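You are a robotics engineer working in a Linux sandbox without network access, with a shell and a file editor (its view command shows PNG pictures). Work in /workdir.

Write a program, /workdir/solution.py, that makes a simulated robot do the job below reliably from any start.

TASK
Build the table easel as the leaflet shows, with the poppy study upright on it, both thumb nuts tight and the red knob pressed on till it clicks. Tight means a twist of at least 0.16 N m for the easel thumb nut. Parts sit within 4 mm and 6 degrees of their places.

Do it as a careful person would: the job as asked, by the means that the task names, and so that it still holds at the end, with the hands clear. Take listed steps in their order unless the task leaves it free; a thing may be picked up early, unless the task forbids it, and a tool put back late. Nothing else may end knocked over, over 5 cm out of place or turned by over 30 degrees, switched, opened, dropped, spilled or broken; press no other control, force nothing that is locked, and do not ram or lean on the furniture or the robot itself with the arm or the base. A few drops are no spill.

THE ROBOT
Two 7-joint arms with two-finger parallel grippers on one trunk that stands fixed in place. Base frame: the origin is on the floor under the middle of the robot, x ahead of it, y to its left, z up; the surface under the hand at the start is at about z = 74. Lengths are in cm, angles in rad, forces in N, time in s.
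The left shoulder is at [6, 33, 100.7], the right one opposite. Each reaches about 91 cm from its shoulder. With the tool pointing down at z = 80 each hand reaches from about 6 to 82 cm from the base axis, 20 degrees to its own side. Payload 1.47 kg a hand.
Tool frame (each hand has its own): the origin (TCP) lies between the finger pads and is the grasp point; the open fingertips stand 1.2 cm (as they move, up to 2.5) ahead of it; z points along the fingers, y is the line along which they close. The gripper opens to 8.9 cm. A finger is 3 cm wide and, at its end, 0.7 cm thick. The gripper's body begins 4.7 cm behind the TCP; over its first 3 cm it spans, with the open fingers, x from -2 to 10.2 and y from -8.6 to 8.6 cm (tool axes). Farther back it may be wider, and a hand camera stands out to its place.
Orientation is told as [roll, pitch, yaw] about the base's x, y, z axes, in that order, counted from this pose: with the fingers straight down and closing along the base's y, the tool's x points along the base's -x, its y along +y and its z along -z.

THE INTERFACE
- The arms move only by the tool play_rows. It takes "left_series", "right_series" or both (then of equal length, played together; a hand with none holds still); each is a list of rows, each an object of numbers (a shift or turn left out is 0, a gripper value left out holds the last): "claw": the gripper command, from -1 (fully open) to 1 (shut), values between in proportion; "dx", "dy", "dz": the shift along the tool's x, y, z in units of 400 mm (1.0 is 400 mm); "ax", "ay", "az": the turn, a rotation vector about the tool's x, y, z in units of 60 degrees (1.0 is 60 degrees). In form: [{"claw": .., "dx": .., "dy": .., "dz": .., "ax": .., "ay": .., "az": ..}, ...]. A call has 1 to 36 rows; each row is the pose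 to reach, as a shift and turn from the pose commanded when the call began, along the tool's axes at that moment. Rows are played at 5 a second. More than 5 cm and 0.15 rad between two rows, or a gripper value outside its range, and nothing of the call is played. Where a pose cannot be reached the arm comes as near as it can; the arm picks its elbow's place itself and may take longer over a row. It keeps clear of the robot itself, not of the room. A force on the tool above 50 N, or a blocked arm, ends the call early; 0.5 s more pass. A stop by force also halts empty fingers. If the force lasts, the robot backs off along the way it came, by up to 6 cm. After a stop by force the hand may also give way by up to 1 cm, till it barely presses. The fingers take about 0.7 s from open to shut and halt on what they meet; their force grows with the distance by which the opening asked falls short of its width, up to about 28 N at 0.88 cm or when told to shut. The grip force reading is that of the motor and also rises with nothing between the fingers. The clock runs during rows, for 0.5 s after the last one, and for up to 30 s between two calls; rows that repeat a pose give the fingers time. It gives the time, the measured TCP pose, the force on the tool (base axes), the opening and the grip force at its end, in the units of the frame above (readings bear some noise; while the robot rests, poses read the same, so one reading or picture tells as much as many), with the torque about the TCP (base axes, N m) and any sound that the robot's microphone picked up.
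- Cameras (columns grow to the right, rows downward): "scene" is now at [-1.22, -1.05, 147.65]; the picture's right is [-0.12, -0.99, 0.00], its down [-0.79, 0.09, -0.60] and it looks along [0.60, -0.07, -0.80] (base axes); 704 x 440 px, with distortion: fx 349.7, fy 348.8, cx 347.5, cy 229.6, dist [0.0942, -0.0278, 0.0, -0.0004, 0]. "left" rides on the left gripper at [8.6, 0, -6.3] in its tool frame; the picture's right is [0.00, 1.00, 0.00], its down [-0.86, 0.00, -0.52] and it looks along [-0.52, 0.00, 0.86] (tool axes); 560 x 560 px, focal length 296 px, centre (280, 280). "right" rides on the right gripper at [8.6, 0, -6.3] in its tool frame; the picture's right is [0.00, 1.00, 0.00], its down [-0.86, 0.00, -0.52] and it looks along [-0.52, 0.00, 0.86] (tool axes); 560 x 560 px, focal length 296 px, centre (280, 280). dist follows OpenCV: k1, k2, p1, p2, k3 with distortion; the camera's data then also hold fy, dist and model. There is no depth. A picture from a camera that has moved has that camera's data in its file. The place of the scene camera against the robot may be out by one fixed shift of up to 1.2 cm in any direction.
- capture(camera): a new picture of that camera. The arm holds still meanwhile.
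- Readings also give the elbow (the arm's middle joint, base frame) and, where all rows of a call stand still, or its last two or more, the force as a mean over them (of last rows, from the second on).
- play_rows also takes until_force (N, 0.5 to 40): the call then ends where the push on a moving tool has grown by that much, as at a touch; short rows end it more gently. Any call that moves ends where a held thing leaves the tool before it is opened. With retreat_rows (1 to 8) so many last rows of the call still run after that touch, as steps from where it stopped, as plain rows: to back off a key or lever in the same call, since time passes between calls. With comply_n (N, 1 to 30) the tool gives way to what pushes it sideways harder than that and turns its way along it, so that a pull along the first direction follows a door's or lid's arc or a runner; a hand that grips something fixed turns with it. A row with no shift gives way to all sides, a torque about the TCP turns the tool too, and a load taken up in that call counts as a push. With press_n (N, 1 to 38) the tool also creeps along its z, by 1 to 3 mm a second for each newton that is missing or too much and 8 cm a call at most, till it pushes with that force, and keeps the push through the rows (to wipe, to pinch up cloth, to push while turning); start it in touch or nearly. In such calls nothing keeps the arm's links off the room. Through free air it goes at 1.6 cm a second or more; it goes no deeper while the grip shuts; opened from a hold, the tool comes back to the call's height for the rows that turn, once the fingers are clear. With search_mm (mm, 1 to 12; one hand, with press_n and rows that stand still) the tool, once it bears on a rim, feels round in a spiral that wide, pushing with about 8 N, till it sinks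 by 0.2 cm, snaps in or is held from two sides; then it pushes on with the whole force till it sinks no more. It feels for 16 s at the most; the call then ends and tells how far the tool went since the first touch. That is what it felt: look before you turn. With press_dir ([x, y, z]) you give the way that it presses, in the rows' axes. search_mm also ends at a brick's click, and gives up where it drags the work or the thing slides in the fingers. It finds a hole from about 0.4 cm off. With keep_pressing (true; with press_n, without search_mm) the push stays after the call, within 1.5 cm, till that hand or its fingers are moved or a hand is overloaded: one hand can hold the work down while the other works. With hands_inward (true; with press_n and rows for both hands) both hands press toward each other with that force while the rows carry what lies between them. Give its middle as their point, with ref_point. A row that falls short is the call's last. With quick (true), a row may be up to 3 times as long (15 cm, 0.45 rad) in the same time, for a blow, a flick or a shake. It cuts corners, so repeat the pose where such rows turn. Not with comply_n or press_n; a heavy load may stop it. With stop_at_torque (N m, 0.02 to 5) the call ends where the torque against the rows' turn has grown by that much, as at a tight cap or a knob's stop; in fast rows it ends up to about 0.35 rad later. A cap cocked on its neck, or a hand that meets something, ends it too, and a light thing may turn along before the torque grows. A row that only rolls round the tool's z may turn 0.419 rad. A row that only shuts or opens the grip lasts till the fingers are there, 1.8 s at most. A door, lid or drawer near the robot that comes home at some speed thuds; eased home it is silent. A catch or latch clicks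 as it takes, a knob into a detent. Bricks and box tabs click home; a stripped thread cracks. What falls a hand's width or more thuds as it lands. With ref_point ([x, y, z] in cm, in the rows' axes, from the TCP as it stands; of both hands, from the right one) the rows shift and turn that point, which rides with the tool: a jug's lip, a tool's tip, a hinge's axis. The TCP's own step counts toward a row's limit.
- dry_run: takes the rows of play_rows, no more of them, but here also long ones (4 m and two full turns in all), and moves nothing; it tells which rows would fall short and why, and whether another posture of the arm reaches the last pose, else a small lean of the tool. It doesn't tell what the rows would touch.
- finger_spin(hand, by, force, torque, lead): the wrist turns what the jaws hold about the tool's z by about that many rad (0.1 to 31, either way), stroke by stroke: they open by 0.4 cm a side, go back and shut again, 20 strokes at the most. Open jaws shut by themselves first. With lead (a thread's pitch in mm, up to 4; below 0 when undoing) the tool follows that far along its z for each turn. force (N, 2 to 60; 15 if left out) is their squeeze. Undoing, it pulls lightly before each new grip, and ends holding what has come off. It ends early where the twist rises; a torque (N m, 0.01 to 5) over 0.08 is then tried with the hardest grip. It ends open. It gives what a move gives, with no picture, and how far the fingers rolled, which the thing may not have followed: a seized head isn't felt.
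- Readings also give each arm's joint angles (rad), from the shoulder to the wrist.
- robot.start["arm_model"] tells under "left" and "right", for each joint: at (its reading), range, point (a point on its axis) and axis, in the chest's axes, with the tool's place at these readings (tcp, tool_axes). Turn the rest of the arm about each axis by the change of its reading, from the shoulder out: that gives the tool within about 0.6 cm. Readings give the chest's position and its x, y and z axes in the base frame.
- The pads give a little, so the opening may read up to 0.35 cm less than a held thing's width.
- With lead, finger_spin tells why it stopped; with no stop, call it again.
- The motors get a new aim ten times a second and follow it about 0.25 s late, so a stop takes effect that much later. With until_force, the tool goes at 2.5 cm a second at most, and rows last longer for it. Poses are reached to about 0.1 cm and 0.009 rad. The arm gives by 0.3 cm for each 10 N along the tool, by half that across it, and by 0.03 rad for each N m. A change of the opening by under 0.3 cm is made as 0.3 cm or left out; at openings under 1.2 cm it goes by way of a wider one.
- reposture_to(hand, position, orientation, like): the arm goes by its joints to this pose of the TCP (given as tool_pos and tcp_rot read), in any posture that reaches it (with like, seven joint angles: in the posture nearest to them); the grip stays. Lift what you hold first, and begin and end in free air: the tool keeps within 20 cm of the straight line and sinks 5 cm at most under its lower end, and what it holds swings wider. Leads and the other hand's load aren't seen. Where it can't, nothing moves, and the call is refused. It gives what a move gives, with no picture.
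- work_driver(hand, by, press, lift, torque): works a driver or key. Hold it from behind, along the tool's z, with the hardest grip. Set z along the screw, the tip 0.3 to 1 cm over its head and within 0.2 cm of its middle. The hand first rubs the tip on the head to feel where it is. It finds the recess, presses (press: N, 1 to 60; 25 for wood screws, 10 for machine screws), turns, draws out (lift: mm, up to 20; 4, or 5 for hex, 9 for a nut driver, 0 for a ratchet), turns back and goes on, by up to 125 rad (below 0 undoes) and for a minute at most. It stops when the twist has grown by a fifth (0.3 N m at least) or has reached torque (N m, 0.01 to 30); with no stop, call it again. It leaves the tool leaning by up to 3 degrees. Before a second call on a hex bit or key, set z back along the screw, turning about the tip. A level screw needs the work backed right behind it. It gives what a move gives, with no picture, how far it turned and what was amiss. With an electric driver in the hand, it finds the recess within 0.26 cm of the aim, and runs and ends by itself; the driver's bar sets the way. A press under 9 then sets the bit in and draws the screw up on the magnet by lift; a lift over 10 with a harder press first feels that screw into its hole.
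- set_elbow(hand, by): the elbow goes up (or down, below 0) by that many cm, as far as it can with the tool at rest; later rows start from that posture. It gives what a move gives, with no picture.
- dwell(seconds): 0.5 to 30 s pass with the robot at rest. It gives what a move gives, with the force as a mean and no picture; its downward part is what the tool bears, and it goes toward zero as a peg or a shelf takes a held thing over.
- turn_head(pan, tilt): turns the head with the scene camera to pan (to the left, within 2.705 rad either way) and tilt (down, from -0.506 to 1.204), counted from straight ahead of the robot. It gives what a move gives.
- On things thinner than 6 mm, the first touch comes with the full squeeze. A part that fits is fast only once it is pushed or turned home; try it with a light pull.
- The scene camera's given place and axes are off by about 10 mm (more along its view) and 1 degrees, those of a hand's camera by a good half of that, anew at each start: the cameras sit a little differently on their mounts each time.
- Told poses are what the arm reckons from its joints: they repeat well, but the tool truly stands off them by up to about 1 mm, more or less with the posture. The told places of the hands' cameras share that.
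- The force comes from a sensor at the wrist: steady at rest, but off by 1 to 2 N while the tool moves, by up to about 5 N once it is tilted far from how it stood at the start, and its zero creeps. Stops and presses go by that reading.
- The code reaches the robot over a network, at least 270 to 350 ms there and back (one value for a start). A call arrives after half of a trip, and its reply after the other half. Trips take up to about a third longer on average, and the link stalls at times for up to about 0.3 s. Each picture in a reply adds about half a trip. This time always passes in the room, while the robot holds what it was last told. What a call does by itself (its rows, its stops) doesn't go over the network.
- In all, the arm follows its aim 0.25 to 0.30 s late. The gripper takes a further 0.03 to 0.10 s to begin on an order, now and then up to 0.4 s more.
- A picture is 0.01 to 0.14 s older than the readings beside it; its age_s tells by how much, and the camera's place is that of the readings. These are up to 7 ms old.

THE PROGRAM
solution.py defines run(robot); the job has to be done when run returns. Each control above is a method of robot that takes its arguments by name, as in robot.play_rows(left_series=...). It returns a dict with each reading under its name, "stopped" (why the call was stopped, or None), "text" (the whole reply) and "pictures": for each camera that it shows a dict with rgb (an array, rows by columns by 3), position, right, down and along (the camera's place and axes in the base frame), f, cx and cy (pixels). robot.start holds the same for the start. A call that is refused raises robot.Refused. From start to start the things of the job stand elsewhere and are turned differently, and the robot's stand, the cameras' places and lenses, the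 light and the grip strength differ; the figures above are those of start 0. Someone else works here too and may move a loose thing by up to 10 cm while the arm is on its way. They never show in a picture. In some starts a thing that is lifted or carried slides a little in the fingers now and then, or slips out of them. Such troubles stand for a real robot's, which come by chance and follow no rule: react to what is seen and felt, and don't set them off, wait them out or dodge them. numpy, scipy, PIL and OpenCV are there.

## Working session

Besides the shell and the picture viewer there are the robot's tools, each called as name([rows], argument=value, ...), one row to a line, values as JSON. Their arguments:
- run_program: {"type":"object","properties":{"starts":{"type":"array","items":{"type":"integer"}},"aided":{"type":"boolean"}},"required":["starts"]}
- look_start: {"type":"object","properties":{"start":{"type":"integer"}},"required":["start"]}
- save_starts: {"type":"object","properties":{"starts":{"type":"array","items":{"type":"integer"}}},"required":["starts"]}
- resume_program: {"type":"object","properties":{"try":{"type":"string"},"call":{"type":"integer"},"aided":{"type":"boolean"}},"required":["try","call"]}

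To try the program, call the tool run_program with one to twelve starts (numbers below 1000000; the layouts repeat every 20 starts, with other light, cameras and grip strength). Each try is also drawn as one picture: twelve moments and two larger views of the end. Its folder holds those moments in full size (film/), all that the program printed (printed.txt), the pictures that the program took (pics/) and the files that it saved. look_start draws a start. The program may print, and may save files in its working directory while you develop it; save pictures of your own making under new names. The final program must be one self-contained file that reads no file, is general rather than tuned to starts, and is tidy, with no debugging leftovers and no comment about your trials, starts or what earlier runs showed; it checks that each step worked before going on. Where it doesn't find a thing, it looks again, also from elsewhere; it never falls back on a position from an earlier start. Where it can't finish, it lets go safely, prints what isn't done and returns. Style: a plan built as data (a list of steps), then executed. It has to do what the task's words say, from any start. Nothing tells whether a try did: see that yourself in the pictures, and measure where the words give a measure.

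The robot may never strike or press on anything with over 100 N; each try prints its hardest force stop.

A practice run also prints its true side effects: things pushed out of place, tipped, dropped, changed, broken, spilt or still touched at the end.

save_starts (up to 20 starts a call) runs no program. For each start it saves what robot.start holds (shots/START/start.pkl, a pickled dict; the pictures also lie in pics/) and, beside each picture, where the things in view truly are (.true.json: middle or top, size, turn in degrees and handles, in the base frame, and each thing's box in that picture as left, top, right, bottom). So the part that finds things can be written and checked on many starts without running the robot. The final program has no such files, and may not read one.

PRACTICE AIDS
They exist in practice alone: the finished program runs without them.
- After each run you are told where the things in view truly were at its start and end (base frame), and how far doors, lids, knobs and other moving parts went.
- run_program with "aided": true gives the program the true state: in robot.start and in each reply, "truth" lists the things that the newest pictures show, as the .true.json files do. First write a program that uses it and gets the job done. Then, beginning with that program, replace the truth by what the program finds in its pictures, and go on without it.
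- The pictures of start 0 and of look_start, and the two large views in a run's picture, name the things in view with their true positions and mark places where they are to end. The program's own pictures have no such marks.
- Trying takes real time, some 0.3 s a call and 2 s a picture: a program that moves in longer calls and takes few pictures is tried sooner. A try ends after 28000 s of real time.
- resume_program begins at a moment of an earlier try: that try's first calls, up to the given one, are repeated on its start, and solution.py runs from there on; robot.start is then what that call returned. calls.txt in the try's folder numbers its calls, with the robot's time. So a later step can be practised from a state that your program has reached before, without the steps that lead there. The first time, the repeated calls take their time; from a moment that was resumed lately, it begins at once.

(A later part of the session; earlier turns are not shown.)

```bash
cd /workdir; grep -n -E "seated (poppy|top clamp)|  study \[" runs/025_start81/dbg.txt | head -4 | cut -c1-200; grep -E "seated (poppy|top clamp)" runs/025_start*/dbg.txt | cut -c1-170; cat sh.py | head -30; python3 sh.py 025_start81 310 320 323 c790 c792 c788 -s 0.8 -f
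```

```text
1502: 792 1841.6       study [ 62.345 -45.307  74.476] [ 0.015 -0.009  1.   ] True 0.400 0.785 0.500 446 1.025
1503: 792 1841.6       study [ 57.95  -76.053  73.996] [-0. -1.  0.] True 0.431 0.372 0.250 268 0.531
1504: 792 1841.6       study [ 57.783 -76.055  73.996] [ 0. -1. -0.] True 0.431 0.387 0.250 269 0.545
1505: 792 1841.6       study [ 94.694 -76.067  74.001] [ 0. -1.  0.] True 0.324 0.175 0.250 61 0.269
runs/025_start76/dbg.txt: 575 1245.1 seated poppy study [ 0.034 -0.057  0.03  -0.016 -0.004  0.009] share 0.940 0.500 True
runs/025_start76/dbg.txt: 616 1321.6 seated top clamp [-0.008 -0.057 -0.088 -0.059 -0.009  0.002] share 0.941 0.167 True
runs/025_start77/dbg.txt: 454 1051.7 seated poppy study [ 0.003 -0.036 -0.071 -0.022 -0.001  0.005] share 0.965 0.500 True
runs/025_start77/dbg.txt: 482 1102.8 seated top clamp [ 0.041  0.01  -0.03  -0.031 -0.001  0.002] share 0.828 0.167 True
runs/025_start78/dbg.txt: 535 1208.9 seated poppy study [ 0.023 -0.122 -0.054 -0.033 -0.005  0.002] share 0.918 0.750 True
runs/025_start78/dbg.txt: 563 1259.3 seated top clamp [ 0.032 -0.016 -0.045 -0.023  0.005  0.012] share 0.742 0.500 True
runs/025_start78/dbg.txt: 565 1262.1 seated top clamp [ 0.038 -0.029 -0.063 -0.041  0.003  0.012] share 0.792 0.375 True
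runs/025_start79/dbg.txt: 449 1056.3 seated poppy study [-0.015 -0.039 -0.085 -0.023 -0.001 -0.002] share 0.979 0.500 True
runs/025_start79/dbg.txt: 474 1098.2 seated top clamp [ 0.041 -0.022 -0.043 -0.052  0.011  0.008] share 0.898 0.500 True
runs/025_start80/dbg.txt: 534 1188.1 seated poppy study [-0.016  0.014 -0.098 -0.02  -0.     0.004] share 0.939 0.500 True
runs/025_start80/dbg.txt: 571 1254.3 seated top clamp [ 0.    -0.01   0.001 -0.014 -0.006 -0.   ] share 0.792 0.500 True
runs/025_start81/dbg.txt: 815 1886.1 seated poppy study [ 0.095 -0.092 -0.001 -0.018 -0.007  0.001] share 0.924 0.500 True
runs/025_start81/dbg.txt: 841 1929.1 seated top clamp [ 0.001 -0.05  -0.055 -0.043 -0.001 -0.   ] share 0.853 0.500 True
runs/025_start82/dbg.txt: 491 1155.1 seated poppy study [-0.045 -0.073 -0.147 -0.012 -0.001  0.013] share 0.776 0.500 True
runs/025_start82/dbg.txt: 516 1202.1 seated top clamp [-0.018 -0.012 -0.029 -0.033 -0.007 -0.01 ] share 0.903 0.833 True
runs/025_start84/dbg.txt: 532 1168.7 seated poppy study [-0.018 -0.052  0.013 -0.016  0.004 -0.   ] share 0.978 0.500 True
runs/025_start84/dbg.txt: 575 1239.8 seated top clamp [ 0.021 -0.035 -0.045 -0.034 -0.002  0.003] share 0.850 0.167 True
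runs/025_start85/dbg.txt: 509 1210.9 seated poppy study [ 0.012 -0.048 -0.018 -0.015 -0.001  0.003] share 0.811 0.500 True
runs/025_start85/dbg.txt: 535 1259.6 seated top clamp [ 0.005 -0.059 -0.078 -0.062 -0.001 -0.   ] share 0.934 0.167 True
runs/025_start86/dbg.txt: 524 1225.8 seated poppy study [ 0.039 -0.082  0.009 -0.033 -0.001  0.003] share 0.868 0.500 True
runs/025_start86/dbg.txt: 549 1272.6 seated top clamp [ 0.038 -0.036 -0.033 -0.044  0.003  0.002] share 0.879 0.167 True
runs/025_start87/dbg.txt: 537 1215.5 seated poppy study [ 0.05  -0.09  -0.061 -0.027  0.001  0.002] share 0.827 0.500 True
runs/025_start87/dbg.txt: 583 1295.5 seated top clamp [ 0.019 -0.024 -0.086 -0.044 -0.005  0.002] share 0.835 0.250 True
"""sh.py rundir n [n...] : overlays of measurement numbers (show.pkl) -> v/s.png ; options -s scale -f (full frame)"""
from dev import *
a=sys.argv[1:]; scale=3; full='-f' in a; a=[x for x in a if x!='-f']; raw='-r' in a; a=[x for x in a if x!='-r']; box=None
if '-s' in a: i=a.index('-s'); scale=float(a[i+1]); del a[i:i+2]
if '-b' in a: i=a.index('-b'); box=int(a[i+1]); del a[i:i+2]
ims=[];labs=[]
for x in a:
    if not x.lstrip('c').isdigit():
        d=x if x.startswith('runs') else 'runs/'+x; L={e[0]:e for e in log(d)}; S={}
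        if os.path.exists(d+'/show.pkl'):
            f=open(d+'/show.pkl','rb')
            while 1:
                try: n,o=pickle.load(f); S[n]=o
                except Exception: break
        continue
    for call,ss in (S[int(x)] if x.isdigit() else [(int(x[1:]),[])]):
        im=cv2.imread(L[call][3]['file']); im=cv2.resize(im,None,fx=scale,fy=scale,interpolation=cv2.INTER_CUBIC); im=(255*(im/255.)**.8).astype(np.uint8).copy()
        for px,miss,trust in ss if not raw else []:
            for p,m,t in zip(px,miss,trust): cv2.circle(im,tuple(np.round(((p+.5)*scale-.5)*16).astype(int)),14,(0,255,0) if abs(m)<1.2 and t>.3 else (0,0,255),-1,cv2.LINE_AA,4)
        if not ss and x.isdigit() and not full: continue
        if ss and not full:
            p=ss[0][0]; lo=p.min(0)-35; hi=p.max(0)+35
            if box: c=(lo+hi)/2; lo=c-box/2; hi=c+box/2
            lo=(np.maximum(lo,0)*scale).astype(int); hi=(hi*scale).astype(int); im=im[lo[1]:hi[1],lo[0]:hi[0]]
        ims.append(im); labs.append(f'{d[5:]} #{x} c{call}')
tile(ims,'v/s.png',1700,labs)
```

View /workdir/v/s.png

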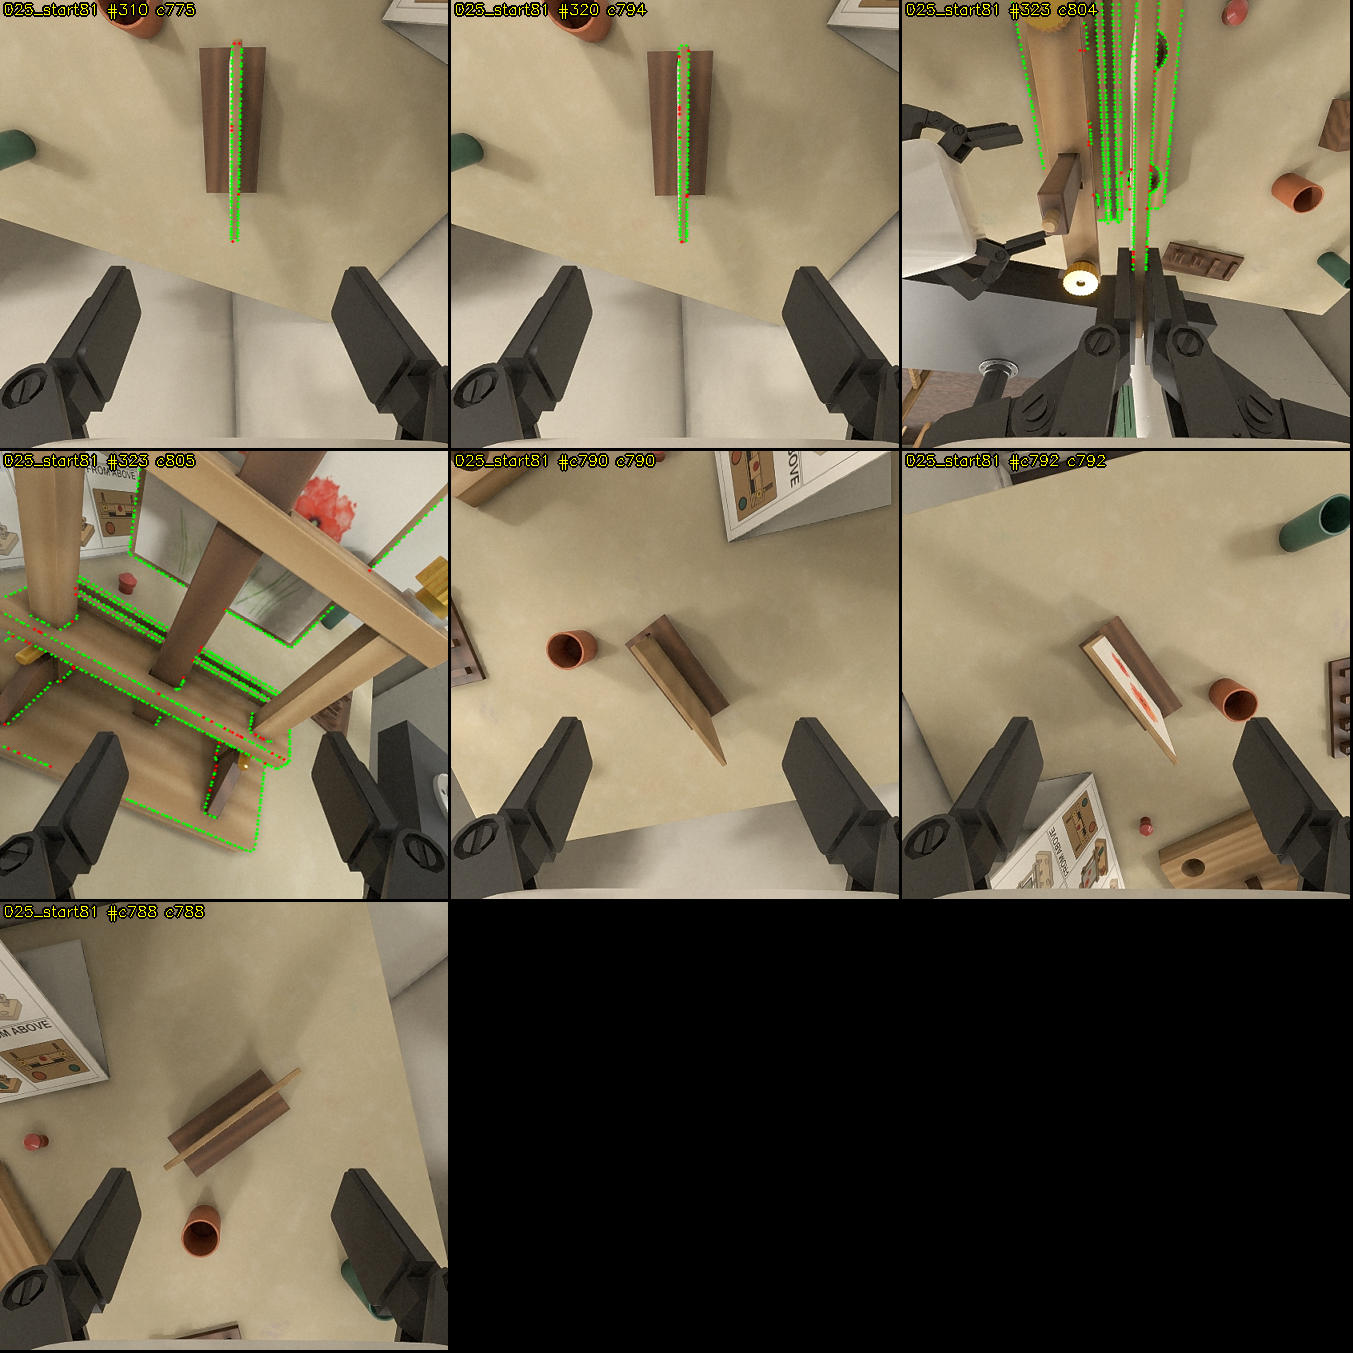

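```bash
cd /workdir; for s in 76 77 78 79 80 81 82 83 84 85 86 87; do echo "== $s"; awk '$1<=20' runs/025_start$s/dbg.txt | grep -E "^ *[0-9]+ +[0-9.]+ +(stand|clamp) \[" | awk '{ if ($(NF)>0.9) print }' | cut -c1-140 | head -8; done
```

```text
== 76
  18   39.6       stand [ 64.361 -28.871  73.997] [0.    0.003 1.   ] True 0.547 0.685 0.833 998 1.147
  18   39.6       stand [ 64.362 -28.873  73.997] [0.    0.003 1.   ] True 0.547 0.684 0.833 998 1.146
  18   39.6       clamp [81.377 17.    74.004] [-0.  0.  1.] True 0.758 0.748 0.056 212 1.025
  18   39.6       clamp [81.402 16.979 73.998] [ 0. -0.  1.] True 0.758 0.820 0.944 215 1.453
  18   39.6       clamp [81.379 16.998 74.903] [-0. -0.  1.] True 0.758 0.737 0.056 211 1.014
== 77
  18   42.0       stand [ 53.989 -32.388  74.018] [-0.    -0.005  1.   ] True 0.634 0.746 0.167 936 0.993
  18   42.0       stand [ 53.988 -32.388  74.019] [-0.     0.005  1.   ] True 0.634 0.744 0.833 939 1.258
  18   42.0       stand [ 36.507 -21.657  74.019] [-0.    -0.003  1.   ] True 0.539 0.451 0.833 1026 0.907
  18   42.0       stand [ 53.956 -32.387  75.682] [ 0.    -0.003  1.   ] True 0.634 0.710 0.167 921 0.957
  18   42.0       clamp [70.688 18.495 73.997] [ 0. -0.  1.] True 0.775 0.794 0.045 284 1.077
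  18   42.0       clamp [70.703 18.483 73.998] [0. 0. 1.] True 0.775 0.853 0.955 297 1.500
  18   42.0       clamp [70.688 18.494 74.895] [0. 0. 1.] True 0.775 0.793 0.045 283 1.076
== 78
  18   40.0       stand [ 59.916 -28.137  73.995] [ 0. -0.  1.] True 0.635 0.741 0.167 1066 0.989
  18   40.0       stand [ 59.916 -28.14   73.993] [-0.  0.  1.] True 0.635 0.746 0.833 1060 1.260
  18   40.0       stand [ 59.916 -28.14   75.64 ] [-0. -0.  1.] True 0.635 0.738 0.167 1064 0.985
  18   40.0       clamp [58.991 39.437 74.001] [0. 0. 1.] True 0.552 0.924 0.833 66 1.389
  18   40.0       clamp [58.989 39.427 74.001] [ 0. -0.  1.] True 0.552 0.884 0.167 70 1.082
  18   40.0       clamp [58.988 39.426 74.902] [0. 0. 1.] True 0.552 0.884 0.167 70 1.082
== 79
  17   38.8       stand [ 59.809 -37.388  73.992] [-0.     0.002  1.   ] True 0.558 0.688 0.875 955 1.173
  17   38.8       stand [ 59.81  -37.388  73.992] [-0.     0.003  1.   ] True 0.558 0.689 0.875 955 1.174
  17   38.8       clamp [67.393 20.248 73.996] [-0. -0.  1.] True 0.767 0.847 0.944 163 1.484
  17   38.8       clamp [67.406 20.236 73.998] [0. 0. 1.] True 0.767 0.800 0.056 175 1.083
  17   38.8       clamp [67.406 20.237 74.894] [0. 0. 1.] True 0.767 0.795 0.056 175 1.077
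== 80
  18   40.9       stand [ 60.507 -36.255  74.005] [ 0.001 -0.001  1.   ] True 0.651 0.712 0.167 940 0.970
  18   40.9       stand [ 60.51  -36.255  74.005] [-0.001  0.001  1.   ] True 0.651 0.704 0.833 930 1.228
  18   40.9       stand [ 60.509 -36.254  74.005] [ 0.001 -0.001  1.   ] True 0.651 0.708 0.167 929 0.965
  18   40.9       stand [ 60.51  -36.258  74.005] [-0.001  0.001  1.   ] True 0.651 0.704 0.833 935 1.228
  18   40.9       stand [ 60.506 -36.261  75.657] [ 0.    -0.001  1.   ] True 0.651 0.707 0.167 937 0.965
  18   40.9       clamp [82.705 20.317 73.999] [0. 0. 1.] True 0.723 0.791 0.100 107 1.065
  18   40.9       clamp [82.724 20.316 73.999] [-0. -0.  1.] True 0.723 0.874 0.900 111 1.468
  18   40.9       clamp [82.705 20.318 74.899] [-0.  0.  1.] True 0.723 0.798 0.100 106 1.072
== 81
  17   39.0       stand [ 62.134 -45.381  73.991] [ 0.001 -0.002  1.   ] True 0.618 0.734 0.500 711 1.105
  17   39.0       stand [ 62.133 -45.381  73.992] [-0.001  0.002  1.   ] True 0.618 0.733 0.500 702 1.104
  17   39.0       stand [ 62.13  -45.392  75.635] [-0.     0.001  1.   ] True 0.618 0.736 0.500 701 1.107
  17   39.0       clamp [62.925  7.298 74.015] [-0.  0.  1.] True 0.757 0.738 0.042 313 1.009
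  17   39.0       clamp [62.92   7.294 74.014] [0. 0. 1.] True 0.757 0.844 0.958 295 1.482
  17   39.0       clamp [62.914  7.289 74.929] [0. 0. 1.] True 0.757 0.751 0.045 317 1.023
== 82
  18   42.1       stand [ 60.084 -34.082  74.   ] [ 0.001 -0.002  1.   ] True 0.576 0.776 0.125 907 0.972
  18   42.1       stand [ 60.084 -34.082  73.999] [-0.001  0.002  1.   ] True 0.576 0.776 0.875 909 1.271
  18   42.1       stand [ 60.076 -34.086  75.65 ] [ 0.    -0.001  1.   ] True 0.576 0.777 0.125 905 0.972
  18   42.1       clamp [69.994 11.138 74.   ] [ 0. -0.  1.] True 0.789 0.831 0.045 280 1.122
  18   42.1       clamp [70.003 11.134 73.998] [-0.  0.  1.] True 0.789 0.884 0.955 289 1.539
  18   42.1       clamp [70.001 11.134 74.897] [ 0. -0.  1.] True 0.789 0.838 0.045 299 1.130
== 83
  17   39.6       stand [ 54.802 -37.474  74.027] [ 0.001 -0.004  1.   ] True 0.575 0.785 0.167 934 0.997
  17   39.6       stand [ 54.802 -37.465  74.026] [-0.     0.004  1.   ] True 0.575 0.781 0.833 925 1.259
  17   39.6       stand [ 54.785 -37.461  75.695] [-0.    -0.002  1.   ] True 0.575 0.767 0.167 925 0.979
  17   39.6       clamp [72.428 18.416 74.002] [ 0. -0.  1.] True 0.749 0.901 0.944 177 1.528
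  17   39.6       clamp [72.431 18.413 74.002] [0. 0. 1.] True 0.749 0.778 0.056 183 1.049
  17   39.6       clamp [72.428 18.412 74.905] [ 0. -0.  1.] True 0.749 0.783 0.056 183 1.054
== 84
  18   40.4       stand [ 74.483 -36.166  74.007] [ 0.001 -0.003  1.   ] True 0.648 0.652 0.167 808 0.907
  18   40.4       stand [ 74.483 -36.169  74.007] [-0.001  0.003  1.   ] True 0.648 0.655 0.833 809 1.177
  18   40.4       stand [ 74.484 -36.17   74.006] [ 0.001 -0.004  1.   ] True 0.648 0.657 0.167 808 0.912
  18   40.4       stand [ 74.484 -36.168  74.006] [-0.001  0.004  1.   ] True 0.648 0.655 0.833 808 1.177
  18   40.4       stand [ 74.471 -36.172  75.657] [ 0.001 -0.002  1.   ] True 0.648 0.658 0.167 808 0.913
  18   40.4       clamp [86.035 16.346 74.004] [-0. -0.  1.] True 0.680 0.895 0.900 105 1.463
  18   40.4       clamp [86.025 16.354 74.003] [0. 0. 1.] True 0.680 0.783 0.100 106 1.031
  18   40.4       clamp [86.024 16.353 74.906] [-0. -0.  1.] True 0.680 0.785 0.100 107 1.033
== 85
  18   42.5       stand [ 48.099 -33.371  73.989] [ 0.    -0.004  1.   ] True 0.557 0.745 0.125 1027 0.929
  18   42.5       stand [ 48.099 -33.371  73.989] [-0.     0.004  1.   ] True 0.557 0.747 0.875 1029 1.231
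  18   42.5       stand [ 48.085 -33.365  75.635] [ 0.    -0.003  1.   ] True 0.557 0.748 0.125 1029 0.932
  18   42.5       clamp [59.666 31.126 73.999] [ 0. -0.  1.] True 0.744 0.857 0.071 148 1.132
  18   42.5       clamp [59.67  31.133 73.999] [-0.  0.  1.] True 0.744 0.893 0.929 149 1.511
  18   42.5       clamp [59.666 31.126 74.899] [0. 0. 1.] True 0.744 0.850 0.071 148 1.125
== 86
  19   44.9       stand [ 59.536 -28.007  73.993] [-0.  0.  1.] True 0.564 0.731 0.125 980 0.919
  19   44.9       stand [ 59.536 -28.007  73.993] [ 0. -0.  1.] True 0.564 0.731 0.875 980 1.219
  19   44.9       stand [ 59.538 -28.009  75.638] [0. 0. 1.] True 0.564 0.733 0.125 982 0.921
  19   44.9       clamp [61.607 26.398 74.004] [-0. -0.  1.] True 0.723 0.737 0.944 190 1.349
  19   44.9       clamp [61.614 26.396 74.005] [0. 0. 1.] True 0.723 0.679 0.056 196 0.935
  19   44.9       clamp [61.613 26.393 74.908] [-0.  0.  1.] True 0.723 0.681 0.056 197 0.937
== 87
  18   40.1       stand [ 62.34  -36.631  74.004] [-0.001  0.002  1.   ] True 0.518 0.740 0.875 893 1.200
  18   40.1       clamp [83.824  4.82  73.994] [ 0. -0.  1.] True 0.750 0.754 0.056 217 1.026
  18   40.1       clamp [83.829  4.836 73.998] [-0.  0.  1.] True 0.750 0.853 0.944 197 1.480
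  18   40.1       clamp [83.823  4.821 74.892] [0. 0. 1.] True 0.750 0.751 0.056 219 1.023
```

```bash
cd /workdir; for s in 78 85 86; do grep -B3 -A6 "refused finger_spin" runs/025_start$s/dbg.txt | cut -c1-190; echo; done; grep -h SPIN runs/025_start*/dbg.txt | cut -c1-100 | awk '{print $(NF-2), $(NF-1)}' | tr '\n' ';'
```

```text
 503 1014.2    right reposture_to None force [-0.1 -0.6  0.1] opening 8.890
 504 1075.5    left finger_spin None force [0.  0.3 0.3] opening 3.430
 504 1075.5 SPIN [52.28 -6.34 96.69] 18.151 7 None
 505 1075.5 refused finger_spin the controller broke the call off; the robot may have moved
 505 1075.5 SPIN [52.28 -6.34 96.69] 18.151 7 None
 506 1166.3    left finger_spin the twist at the wrist rose to the torque asked for force [0.2 0.1 0.5] opening 3.430
 506 1166.3 SPIN [52.37 -6.41 96.47] 0.942 2 None
 507 1167.4    left play_rows None force [0.2 0.2 0.4] opening 3.740
 508 1168.7    left play_rows None force [ 0.5  0.2 -0.2] opening 3.740
 509 1170.2    left play_rows None force [0.4 0.5 0.1] opening 8.890

 477 1018.0    left reposture_to None force [-0.1 -0.8  0.1] opening 8.840
 478 1081.1    right finger_spin None force [ 0.7 -0.3  0. ] opening 3.450
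 478 1081.1 SPIN [46.42 -2.95 96.54] 20.595 7 None
 479 1081.1 refused finger_spin the controller broke the call off; the robot may have moved
 479 1081.1 SPIN [46.42 -2.95 96.54] 20.595 7 None
 480 1166.0    right finger_spin the twist at the wrist rose to the torque asked for force [ 0.9 -0.2  0. ] opening 3.650
 480 1166.0 SPIN [46.46 -2.88 96.26] 0.017 2 None
 481 1167.3    right play_rows None force [ 1.  -0.4  0. ] opening 3.650
 482 1168.8    right play_rows None force [ 0.5 -0.6  0.1] opening 8.870
 484 1168.8 measured [[base [0 179] 0.980]] 1.000 #127

 493 1043.1 pushed 0.390 of 0.800
 494 1106.6    right finger_spin None force [-0.1  0.4 -0.4] opening 3.430
 494 1106.6 SPIN [46.68 -7.34 96.5 ] 20.420 7 None
 495 1106.6 refused finger_spin the controller broke the call off; the robot may have moved
 495 1106.6 SPIN [46.68 -7.34 96.5 ] 20.420 7 None
 496 1185.4    right finger_spin the twist at the wrist rose to the torque asked for force [ 0.2  0.6 -0.1] opening 3.430
 496 1185.4 SPIN [46.69 -7.21 96.21] 0.017 2 None
 497 1187.1    right play_rows None force [ 0.   0.6 -0.1] opening 3.760
 498 1188.4    right play_rows None force [ 0.3  0.4 -0.4] opening 3.760
 499 1189.8    right play_rows None force [ 0.4  0.4 -0.3] opening 8.880

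18.326 7;18.850 7;0.785 2;20.071 7;17.593 8;19.373 7;17.977 8;17.104 6;18.850 7;2.548 3;20.246 7;18.029 8;18.151 7;18.151 7;0.942 2;21.118 7;16.947 8;16.406 6;19.024 7;2.566 3;19.373 7;18.291 8;18.675 7;18.675 7;0.192 2;17.104 6;15.882 6;5.219 4;18.500 7;18.850 7;0.925 2;18.850 7;18.850 7;0.035 2;17.802 7;18.850 7;0.942 2;20.071 7;18.186 8;17.977 7;18.850 7;0.559 3;20.595 7;17.331 8;20.595 7;20.595 7;0.017 2;19.548 7;15.708 6;2.548 3;20.420 7;20.420 7;0.017 2;18.850 7;18.850 7;0.175 2;18.500 7;15.708 6;2.443 3;
```

```bash
cd /workdir; awk '$1>=273 && $1<=470' runs/025_start81/dbg.txt | grep -v -E "^ *[0-9]+ +[0-9.]+ +(pin|base) \[|measured \[\[(base|stand|tray|pot|beaker|knob|nut|washer|ledge|rail|mast|clamp|study)" | grep -v "reposture_to None" | cut -c1-150 | head -120
```

```text
 273  495.8 found again: pin [ 28.991 -31.842  74.868] [ 0.251 -0.2    0.947] False
 273  495.8 measured [[pin [0 49 25 25 22] 0.850]] 1.000 #89
 273  495.8 relay pin
 273  495.8 grasp pin left 94 9.580 [ 26.13  -31.817  76.673]
 278  510.4 measured [[pin [56] 0.590]] 1.000 #100
 278  510.4 measured [[pin [55] 0.730]] 3.000 #101
 278  510.4 measured [[pin [53] 0.790]] 9.000 #102
 317  613.2 found again: pin [ 29.095 -31.901  75.01 ] [0.972 0.176 0.158] False
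 317  613.2 measured [[pin [53 18 32 32 29 0 18 0 21 23 19 0 19 0 20 22 19] 0.730]] 1.000 #109
 317  613.2 grasp pin left 64 9.540 [ 28.289 -31.716  77.197]
 318  622.5 TROUBLE the right arm cannot make way
 320  622.5 relay pin
 320  622.5 grasp pin left 59 9.600 [ 28.289 -31.716  77.197]
 320  622.5 TROUBLE the right arm cannot make way
 334  655.7 measured [[pin [0 18 0 21 23 19] 0.850]] 1.000 #127
 334  655.7 measured [[pin [0 14 0 23 20 16] 0.670]] 1.000 #128
 334  655.7 measured [[pin [0 14 0 22 20 16] 0.740]] 3.000 #129
 334  655.7 relay pin
 334  655.7 grasp pin left 9 9.510 [ 26.246 -31.857  76.816]
 338  665.7 measured [[pin [53] 0.570]] 1.000 #143
 338  665.7 measured [[pin [54] 0.560]] 3.000 #144
 338  665.7 measured [[pin [28] 0.960]] 9.000 #145
 377  768.9 found again: pin [ 29.078 -31.89   74.95 ] [-0.623  0.161  0.765] False
 377  768.9 measured [[pin [53 14 32 32 29 0 18 0 21 23 19 0 19 0 20 22 19] 0.660]] 1.000 #150
 377  768.9 measured [[pin [53 14 32 32 29 0 18 0 21 23 19 0 19 0 20 22 19] 0.650]] 3.000 #151
 377  768.9 measured [[pin [53 14 32 32 29 0 18 0 21 23 19 0 19 0 20 22 19] 0.650]] 9.000 #152
 377  768.9 grasp pin left 9 9.520 [ 26.197 -31.841  76.823]
 383  790.0 measured [[pin [52] 0.540]] 1.000 #164
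 383  790.0 measured [[pin [52] 0.480]] 3.000 #165
 383  790.0 measured [[pin [35] 0.940]] 9.000 #166
 410  857.4 found again: pin [ 29.007 -31.893  74.878] [-0.523  0.18   0.833] False
 410  857.4 measured [[pin [53 14 32 32 29 0 18 0 21 23 19] 0.510]] 1.000 #171
 410  857.4 measured [[pin [53 14 32 32 29 0 18 0 21 23 19] 0.500]] 3.000 #172
 410  857.4 measured [[pin [53 14 32 32 29 0 18 0 21 23 19] 0.500]] 9.000 #173
 410  857.4 review: pin is doubtful
 410  857.4 grasp pin left 9 9.510 [ 26.135 -31.893  76.704]
 414  874.0 measured [[pin [52] 0.810]] 1.000 #185
 414  874.0 measured [[pin [53] 0.850]] 3.000 #186
 414  874.0 off by [0.219 0.017]
 415  876.3    left play_rows None force [1.1 0.3 0.5] opening 1.440
 416  880.4    left play_rows None force [0.8 0.4 0.5] opening 1.440
 417  880.4 still there 90 0.911 #187
 418  882.4    left play_rows None force [0.6 0.7 1.3] opening 1.440
 419  883.7    left play_rows None force [1.  0.7 0.7] opening 0.760
 420  885.4    left play_rows stopped in row 3 (left hand): the held thing left the tool; the commanded pose is now the measured one force [1.  0.4 0.
 420  885.4 TROUBLE the pin slipped out of the fingers
 421  886.9    left play_rows None force [0.8 0.3 0.4] opening 0.000
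 422  888.6    left play_rows None force [0.8 0.5 0.2] opening 8.880
 451  956.0 found again: pin [ 28.448 -32.084  74.789] [0.427 0.125 0.895] False
 451  956.0 measured [[pin [53 16 32 32 29 0 18 0 21 23 19] 0.600]] 1.000 #192
 451  956.0 measured [[pin [53 16 32 32 29 0 18 0 21 23 19] 0.620]] 3.000 #193
 451  956.0 measured [[pin [53 16 32 32 29 0 18 0 21 23 19] 0.580]] 9.000 #194
 463  994.2 measured [[pin [0 18 0 21 23 19] 0.720]] 1.000 #210
 463  994.2 measured [[pin [0 18 0 21 23 19] 0.780]] 3.000 #211
 463  994.2 measured [[pin [0 16 0 22 22 17] 0.710]] 1.000 #212
 463  994.2 measured [[pin [0 16 0 22 21 17] 0.750]] 3.000 #213
 463  994.2 relay pin
 463  994.2 grasp pin left 139 9.580 [ 28.123 -31.873  76.946]
 466 1001.8 measured [[pin [44] 0.980]] 1.000 #227
 466 1001.8 off by [0.040 0.013]
 467 1004.8    left play_rows None force [0.5 0.4 0.6] opening 5.760
 468 1009.1    left play_rows None force [1.1 0.8 0. ] opening 5.760
 469 1009.1 still there 70 1.000 #228
 470 1011.5    left play_rows None force [0.9 0.7 0.1] opening 5.200
```

```bash
cd /workdir; grep -l "refused finger_spin" runs/*/dbg.txt | tr '\n' ' '; grep -h "refused" runs/02*/dbg.txt | sed 's/^ *[0-9]* *[0-9.]* //' | cut -c1-90 | sort | uniq -c | sort -rn | head -5; cat > r12.py <<'EOF'
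from dev import *
import glob
for d in sorted(glob.glob('runs/02[235]_*')):
    o=log(d); out=[]; z0=None
    for a,e in zip(o,o[1:]):
        if e[1]=='finger_spin':
            h=e[2]['hand']
            if a[1]!='finger_spin':
                p=[x for x in o if x[0]<e[0] and isinstance(x[3],dict) and 'left_tool_pos' in x[3]][-1]; z0=p[3][h+'_tool_pos'][2]; out.append([0,0])
            if isinstance(e[3],dict): out[-1]=[round(z0-e[3][h+'_tool_pos'][2],2),round(out[-1][1]+(e[3].get('fingers rolled') or 0),1)]
    print(d[5:],out,end='; ')
EOF
python3 r12.py
```

```text
runs/023_start104/dbg.txt runs/023_start108/dbg.txt runs/025_start78/dbg.txt runs/025_start85/dbg.txt runs/025_start86/dbg.txt     131 refused reposture_to it found no way there; nothing moved
      6 refused finger_spin the controller broke the call off; the robot may have moved
022_start64 []; 022_start65 [[0.24, 37.7], [0.84, 37.5]]; 022_start66 [[0.46, 37.7], [0.76, 38.0]]; 022_start67 [[0.88, 37.8], [0.86, 37.5]]; 022_start68 [[0.59, 37.2], [0.62, 37.6]]; 022_start69 []; 022_start70 [[0.79, 37.2], [0.85, 37.6]]; 022_start71 [[0.47, 38.4], [0.65, 37.2]]; 022_start72 [[0.45, 38.0], [0.55, 38.4]]; 022_start73 [[0.56, 38.3], [0.71, 37.7]]; 022_start74 [[0.92, 37.6], [0.58, 37.2]]; 022_start75 [[0.21, 37.1], [0.66, 37.8]]; 023_start100 [[0.74, 56.8], [0.5, 37.8]]; 023_start101 [[0.59, 38.3]]; 023_start102 [[0.54, 37.7], [0.86, 37.5]]; 023_start103 []; 023_start104 [[0.81, 37.9], [0.73, 0.2]]; 023_start105 [[0.54, 37.6], [0.03, 9.4]]; 023_start106 [[0.44, 38.0], [0.49, 37.7]]; 023_start107 []; 023_start108 [[0.53, 37.8], [0.55, 19.4]]; 023_start109 [[0.84, 38.3], [0.75, 37.9]]; 023_start110 [[0.53, 37.8], [0.57, 38.4]]; 023_start111 [[0.88, 56.6], [0.57, 41.6]]; 025_start76 [[0.59, 38.0], [0.54, 37.7]];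 025_start77 [[0.39, 37.4], [0.8, 38.5]]; 025_start78 [[0.56, 38.2], [0.62, 19.1]]; 025_start79 [[0.48, 38.0], [0.59, 38.0]]; 025_start80 [[0.4, 37.7], [0.56, 37.6]]; 025_start81 [[0.75, 38.2], [0.55, 38.3]]; 025_start82 [[0.35, 37.8], [0.64, 37.6]]; 025_start83 []; 025_start84 [[0.46, 38.3], [0.58, 37.5]]; 025_start85 [[0.46, 37.9], [0.67, 20.6]]; 025_start86 [[0.6, 37.7], [0.66, 20.4]]; 025_start87 [[0.37, 38.0], [0.82, 36.6]]; 
```

```bash
cd /workdir; python3 sh.py 025_start81 89 102 145 227 -s 4 -b 90
```

```text
(no output)
```

View /workdir/v/s.png

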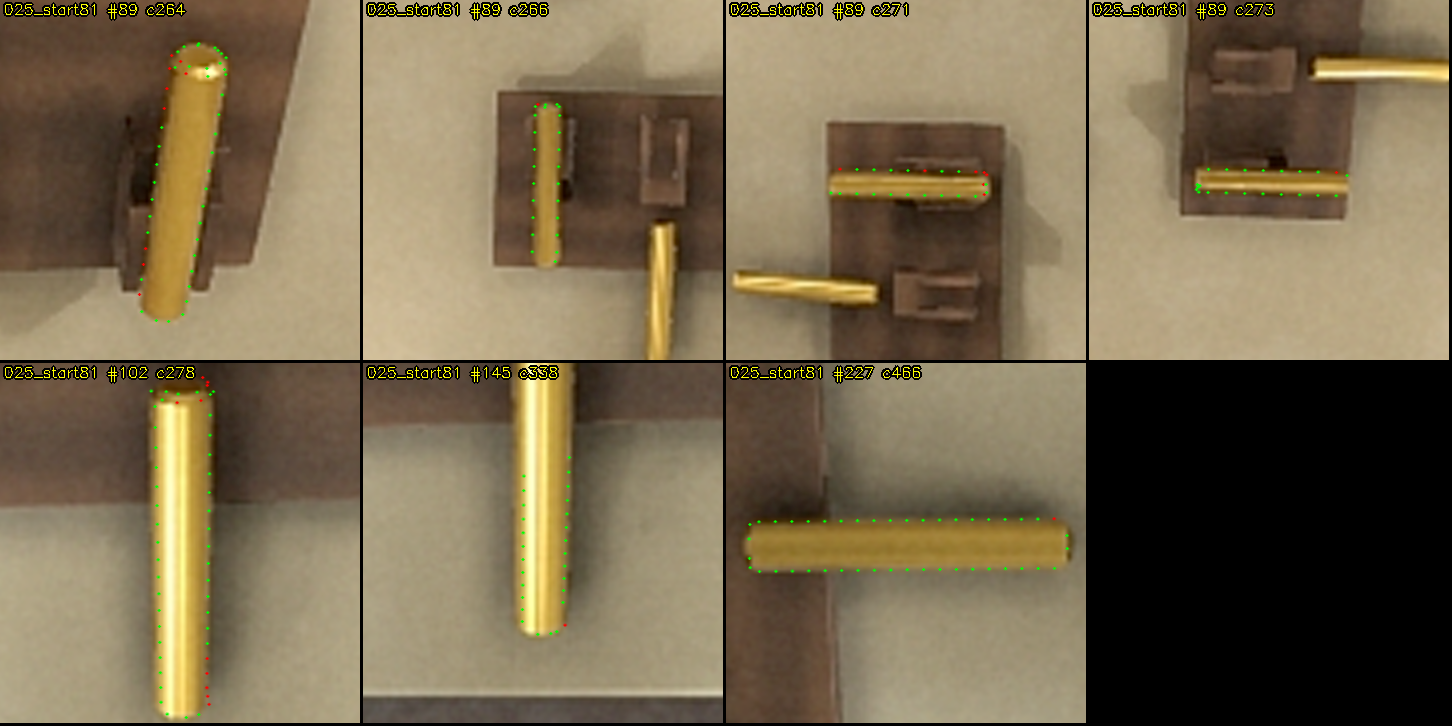

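```bash
cd /workdir; cat > r13.py <<'EOF'
from dev import *
import glob
n=0
for d in sorted(glob.glob('runs/02[235]_*')):
    o=log(d); last=None
    for e in o:
        if e[1]=='reposture_to' and isinstance(e[3],dict):
            h=e[2]['hand']; q=np.array(e[3][h+'_joint angles']); like=np.array(e[2]['like']); n+=1
            if abs(q-like).max()>0.5 or e[3]['stopped']: print(d[5:],e[0],h,'from',np.round(last[h+'_joint angles'],1),'like',like.round(1),'got',q.round(1),np.round(e[2]['position']),e[3]['stopped'])
        if isinstance(e[3],dict) and 'left_tool_pos' in e[3]: last=e[3]
print(n)
EOF
python3 r13.py; python3 - <<'EOF'
import pickle
s=pickle.load(open('/workdir/shots/0/start.pkl','rb')); print(s['arm_model']['right']['range'])
EOF
```

```text
022_start65 172 left from [0.5 0.2 0.  2.3 0.8 0.5 1.5] like [ 0.5 -1.  -0.1  2.2 -0.6  1.1  0.5] got [-0.9 -0.6  0.4  1.6 -2.7 -1.2  2.8] [ 39.  30. 130.] None
022_start72 455 right from [ 0.2 -0.2  0.3  2.2  0.1  1.2  0.7] like [ 0.1 -1.   0.2  2.   0.1  1.5  1.4] got [ 1.  -0.4 -0.1  1.4  2.7 -1.6 -1.2] [ 30. -21. 131.] None
022_start72 603 right from [ 0.6 -0.6  0.3  2.  -0.1  1.1 -1.7] like [ 0.1 -1.  -0.1  2.  -0.1  1.4 -1.9] got [-0.7 -0.4  0.2  1.4 -2.7 -1.5  0.8] [ 33. -34. 131.] None
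023_start100 1109 left from [-0.2  0.4  0.2  1.9  0.1  0.5  0.4] like [-0.2  0.4  0.1  1.9  0.5  1.3  0.8] got [-0.2  0.4  0.1  1.9  0.4  1.1  0.7] [53. 32. 86.] stopped (left hand): the held thing left the tool; the commanded pose is now the measured one
023_start100 1207 left from [ 0.4  0.3 -0.1  1.2  0.   2.1 -2. ] like [ 0.6  0.5 -0.1  0.7 -0.2  2.1  2.1] got [ 0.4 -0.1 -0.   1.7 -0.   1.3  0.5] [ 52.   7. 118.] stopped (left hand): the held thing left the tool; the commanded pose is now the measured one
025_start78 332 left from [ 0.3  0.4 -0.   1.8  0.1  1.2  0.3] like [ 0.2  0.3 -0.   1.3  0.1  1.5 -0.6] got [ 0.2  0.3  0.   1.4  0.   1.4 -0.4] [ 62.  22. 110.] stopped (left hand): the held thing left the tool; the commanded pose is now the measured one
025_start83 217 right from [0.4 0.5 0.7 1.6 1.6 2.3 0.1] like [0.5 1.2 1.4 1.2 2.2 2.4 0.9] got [ 1.3  0.7 -0.1  1.2 -2.2  2.4  1.8] [ 36.   7. 135.] None
7733
[[-3.05433, 3.05433], [-2.02458, 2.05949], [-3.05433, 3.05433], [-0.05236, 3.15905], [-3.05433, 3.05433], [-1.65806, 3.10669], [-3.05433, 3.05433]]
```

```bash
cd /workdir; cat > e11.py <<'EOF'
from ed import *
# broken-off calls
sub('e_arm.py','''        """Makes a call; tells whether it was taken."""
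        try:
            self.read(getattr(self.robot, name)(**arguments))
        except self.robot.Refused as refusal:
            LOG("refused", name, refusal)
            return False
''','''        """Makes a call; tells whether it was taken. One that was broken off may have moved the arm."""
        try:
            self.read(getattr(self.robot, name)(**arguments))
        except self.robot.Refused as refusal:
            LOG("refused", name, refusal)
            if "may have moved" in str(refusal):
                self.read(self.robot.dwell(seconds=0.5))
                self.aim = self.tool
            return False
''')
between('j_build.py','''        turned = 0
''','''    def click_on(''','''        turned = 0
        for _ in range(6):
            if not arm.command("finger_spin", hand=arm.side, by=31, lead=THREAD_PITCH,
                               torque=NUT_TORQUE):
                turned = np.inf    # no longer known
                continue
            arm.aim, reason = arm.tool, arm.reply["stopped"] or ""
            turned += arm.reply.get("fingers rolled") or 0
            LOG("SPIN", arm.tool[:3, 3], arm.reply.get("fingers rolled"), arm.reply.get("strokes"), arm.reply.get("heard"))
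            if "torque asked for" in reason and turned > NUT_TRAVEL:
                return True
            if "nothing" in reason:
                break
        return False

''')
sub('j_build.py','''        """Sets the nut on its stud and turns it till it is tight."""
        arm, nut = stance.arm, stance.arm.load
''','''        """Sets the nut on its stud and turns it; tells whether it got tight."""
        arm = stance.arm
''')
sub('j_build.py','''        LOG("left", home - thrust.depth())
''','''        LOG("left", home - thrust.depth())
        return True
''')
sub('j_build.py','''            raise Trouble("the knob does not click")
''','''            raise Trouble("the knob does not click")
        return True
''')
between('j_build.py','''    def put_in(self, step):''','''    # ---- checking''','''    def put_in(self, step):
        """Fetches the step's part, brings it to its seat and lets go."""
        if step.otherwise:
            step = self.easiest(step, self.scene.base.T, self.scene.boxes(self.scene.loose()))[1]
        stance = self.fetch(step)
        arm, thing = stance.arm, stance.arm.load
        LOG("seating", arm.side, round(stance.cost, 2), step.approach)
        self.travel(arm, stance.hover, stance.q, stance.sweep())
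        arm.engaged = True
        try:
            for gate in step.gates[:-1]:
                self.enter(step, gate, stance).slide(1.2, 0.9, 4)
            finished = getattr(self, step.finish)(step, stance)
        except Trouble as trouble:
            LOG("TROUBLE in put_in", trouble)
            way = (self.scene.base.T @ step.seat)[:3, :3] @ step.way
            Thrust(arm, stance.hover, way).push(0, 15, 0.5)
            if self.still_holds(arm):
                raise
            finished = step.finish == "push_home"
        thing.set(step.seat, self.scene.base, step.seat)
        self.unchecked = step, thing, finished
        self.let_go(arm)
        self.spread(arm)

    def approve(self):
        """Counts the part that was last let go as built in, if it is seen to be. If not, it counts
        as loose: where it was seen or, if it was not seen, in an unknown place."""
        step, thing, finished = self.unchecked
        share, home = self.examine(step, thing)
        self.unchecked = None
        if home and finished:
            thing.seat, self.built[step.name] = step.seat, thing
            return
        if home and step.finish == "screw_down":
            raise Impasse("the nut does not get tight")
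        if share < 0.52:
            thing.guess, thing.carrier = None, None
        else:
            way = (self.scene.base.T @ step.seat)[:3, :3] @ step.way
            thing.set(thing.T, level=False)
            thing.exit = way * min(self.scene.base.T[:3, :3] @ step.approach @ way, -6)
        raise Trouble(f"the {step.kind} is not in its place")

''')
between('j_build.py','''    def examine(self''','''    def recover(''','''    def examine(self, step, thing):
        """Looks at a part that was let go at its seat. Gives the share of its edges that show, and
        whether it sits there. One that shows only faintly is taken to."""
        scene, views, helpers = self.scene, self.check_base(), list(self.arms)
        while True:
            seen = scene.measure(views, [thing, scene.base])[0]
            facing = scene.face(thing, views)
            share, home = support(seen), thing.kind.like(thing.local, step.seat, 0.3, 0.12)
            LOG("seated", step.name, to_twist(inv(step.seat) @ thing.local), "share", share, facing, home)
            if share > 0.75 and home and facing or not helpers:
                break
            thing.guess.T = thing.guess.nominal
            views += self.inspect(helpers.pop(), thing)
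        if share < 0.65:
            thing.guess.T, home = thing.guess.nominal, share > 0.52
        return share, home

''')
sub('j_build.py','''        while len(reasons) < 6:''','''        while len(reasons) < 9:''')
sub('j_build.py','''                self.place_base(step)
                if step.seat is None:
                    self.make_room()
                    self.built[step.name] = self.scene.base
                else:
                    self.put_in(step)
                return
''','''                if step.seat is None:
                    self.place_base(step)
                    self.make_room()
                    self.built[step.name] = self.scene.base
                    return
                if not self.unchecked:
                    self.place_base(step)
                    self.put_in(step)
                return self.approve()
''')
sub('j_build.py','''        self.site = None
        self.scene.base.seat = SAME
''','''        self.site = None
        self.unchecked = None    # the step and part last let go, and whether it was felt to be home
        self.scene.base.seat = SAME
''')
# failed stances
sub('i_handle.py','''        """Stances for taking a thing where it is, if some others were gone. A grip that has
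        failed on it costs more."""''','''        """Stances for taking a thing where it is, if some others were gone. Those that have been
        tried on it in vain cost more."""''')
sub('i_handle.py','''        for stance in found:
            stance.cost += thing.misses[stance.arm, stance.grip]
''','''        for stance, tried in itertools.product(found, thing.tried):
            alike = (abs(stance.T - tried.T) < (0.2, 0.2, 0.2, 1)).all()
            stance.cost += alike and stance.arm is tried.arm
''')
sub('i_handle.py','''        self.travel(arm, stance.hover, stance.q, stance.sweep(), opening)
''','''        thing.tried.append(stance)
        self.travel(arm, stance.hover, stance.q, stance.sweep(), opening)
''')
sub('i_handle.py','''        thing.misses[arm, grip] += 1
''','')
sub('i_handle.py','''        thing.misses.clear()
''','''        thing.misses.clear()
        thing.tried.clear()
''')
sub('g_scene.py','''        self.misses = collections.Counter()    # failed tries at it, by arm and grip or by reason
''','''        self.tried = []           # the stances in which a hand has gone for it
        self.misses = collections.Counter()    # failed tries at it, by reason
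''')
# the study's faces
between('f_parts.py','''    petals = np''','''def brace_shape''','''    for x, z in itertools.product((-5.2, 5.2), (4.5, 8.5, 12.6)):
        shape.mark("white", -Y, (x, -0.25, z)).mark("beech", Y, (x, 0.25, z))
    return shape


''')
sub('d_vision.py','''    poppy=((-2.0, 0.3, -1.0), (1.0, 3.0, 1.0)),
''','')
sub('g_scene.py','''    def chart_table(self''','''    def face(self, thing, views):
        """The study has the same outline from front and back. Turns its guess round if the colours
        of its faces say so, and tells whether they are clear. Other things need no such check."""
        if thing.kind.name != "study":
            return True
        own = marked(self.sightings(thing, views))
        thing.offset = thing.offset @ turn(Z, PI)
        turned = marked(self.sightings(thing, views))
        LOG("faces", own, turned)
        if turned < own + 0.25:
            thing.offset = thing.offset @ turn(Z, PI)
        return abs(turned - own) > 0.25

    def chart_table(self''')
EOF
python3 e11.py; grep -n "def mark" -A8 src/b_shapes.py; cat > r14.py <<'EOF'
from rp import *
VERB[0]=0
import re
for run in sys.argv[1:]:
    R=Replay(run); B=R.state('stock'); sc=B.scene; n=pickle.load(open(f'{R.d}/state_stock.pkl','rb'))['call']
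    out=[]; globals()['LOG']=None
    import rp; rp.LOG=lambda *a: out.append(np.round(a[1:],2).tolist()) if a[0]=='faces' else None
    st=sc.every('study')[0]; sc.face(st,[R.view(k) for k in R.captures(0,n)])
    if os.path.exists(f'{R.d}/state_poppy_study.pkl'):
        B=R.state('poppy_study'); n=pickle.load(open(f'{R.d}/state_poppy_study.pkl','rb'))['call']
        sc.face(st,[R.view(k) for k in R.captures(n-1,n)])
    print(run,out,flush=True)
EOF
python3 r14.py $(ls runs | grep -E "^02[25]_")
```

```text
25:    def mark(self, look, normal, *points):
26-        """Points that have a telling look from the side of the normal."""
27-        self.marks.append((look, np.array(points, float), normal))
28-        return self
29-
30-    def _add(self, points, tangents, normal_a, normal_b, spacing):
31-        n = len(points)
32-        columns = [np.broadcast_to(v, (n, 3)) for v in (points, tangents, normal_a, normal_b)]
33-        self.edges = np.vstack([self.edges, np.column_stack(columns + [spread(n), [spacing] * n])])
022_start64 [[0.87, 0.03]]
022_start65 [[0.7, 0.02], [0.5, 0.17]]
022_start66 [[0.98, 0.02]]
022_start67 [[0.98, 0.02], [0.08, 0.08]]
022_start68 [[0.97, 0.03], [0.07, 0.07]]
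022_start69 [[0.28, 0.03]]
022_start70 [[0.97, 0.03], [0.25, 0.08]]
022_start71 [[0.96, 0.04], [0.42, 0.08]]
022_start72 [[0.5, 0.04], [0.3, 0.1]]
022_start73 [[0.98, 0.02], [0.1, 0.1]]
022_start74 [[0.97, 0.03], [0.1, 0.1]]
022_start75 [[0.72, 0.03], [0.7, 0.1]]
025_start76 [[0.97, 0.03], [0.1, 0.1]]
025_start77 [[0.74, 0.03], [0.07, 0.07]]
025_start78 [[0.69, 0.03], [0.25, 0.08]]
025_start79 [[0.98, 0.02], [0.1, 0.1]]
025_start80 [[0.78, 0.03], [0.1, 0.1]]
025_start81 [[0.07, 0.93], [0.08, 0.42]]
025_start82 [[0.97, 0.03], [0.3, 0.1]]
025_start83 [[0.96, 0.04]]
025_start84 [[0.98, 0.02], [0.12, 0.12]]
025_start85 [[0.72, 0.02], [0.08, 0.08]]
025_start86 [[0.98, 0.02], [0.21, 0.07]]
025_start87 [[0.98, 0.02], [0.1, 0.1]]
```

```bash
cd /workdir; cat > r14.py <<'EOF'
from rp import *
VERB[0]=0
F=[];Bk=[]
def collect(sc,st,views,flip):
    for s in sc.sightings(st,views):
        T,eye=resolve(s.chain)[0],s.view.T[:3,3]
        for mark,points,normal in s.shape.marks:
            points=moved(T,points); px,_=s.view.project(points)
            if (s.view.contains(px)&~s.blockers.hide(points,eye)&(unit(eye-points)@T[:3,:3]@normal>0.2)).all():
                c,r=np.int32(px.round())[0]; (F if (normal[1]<0)!=flip else Bk).append(s.view.tint[r,c])
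for run in sys.argv[1:]:
    R=Replay(run); B=R.state('stock'); sc=B.scene; n=pickle.load(open(f'{R.d}/state_stock.pkl','rb'))['call']
    st=sc.every('study')[0]; collect(sc,st,[R.view(k) for k in R.captures(0,n)],run=='025_start81')
    if os.path.exists(f'{R.d}/state_poppy_study.pkl'):
        B=R.state('poppy_study'); n=pickle.load(open(f'{R.d}/state_poppy_study.pkl','rb'))['call']
        collect(sc,st,[R.view(k) for k in R.captures(n-1,n)],run=='025_start81')
for a in (F,Bk): print(len(a)); print(np.percentile(a,[1,5,25,50,75,95,99],axis=0).round(2))
EOF
python3 r14.py $(ls runs | grep -E "^02[25]_")
```

```text
377
[[-0.02 -0.14 -0.2 ]
 [ 0.1  -0.08 -0.16]
 [ 0.24 -0.05 -0.15]
 [ 0.31 -0.05 -0.14]
 [ 0.38 -0.04 -0.13]
 [ 0.52 -0.03 -0.11]
 [ 0.61 -0.02 -0.09]]
118
[[-1.34 -0.01 -0.02]
 [-1.18 -0.01 -0.01]
 [-0.79  0.02  0.07]
 [-0.63  0.15  0.19]
 [-0.24  0.18  0.23]
 [ 0.05  0.21  0.28]
 [ 0.07  0.24  0.34]]
```

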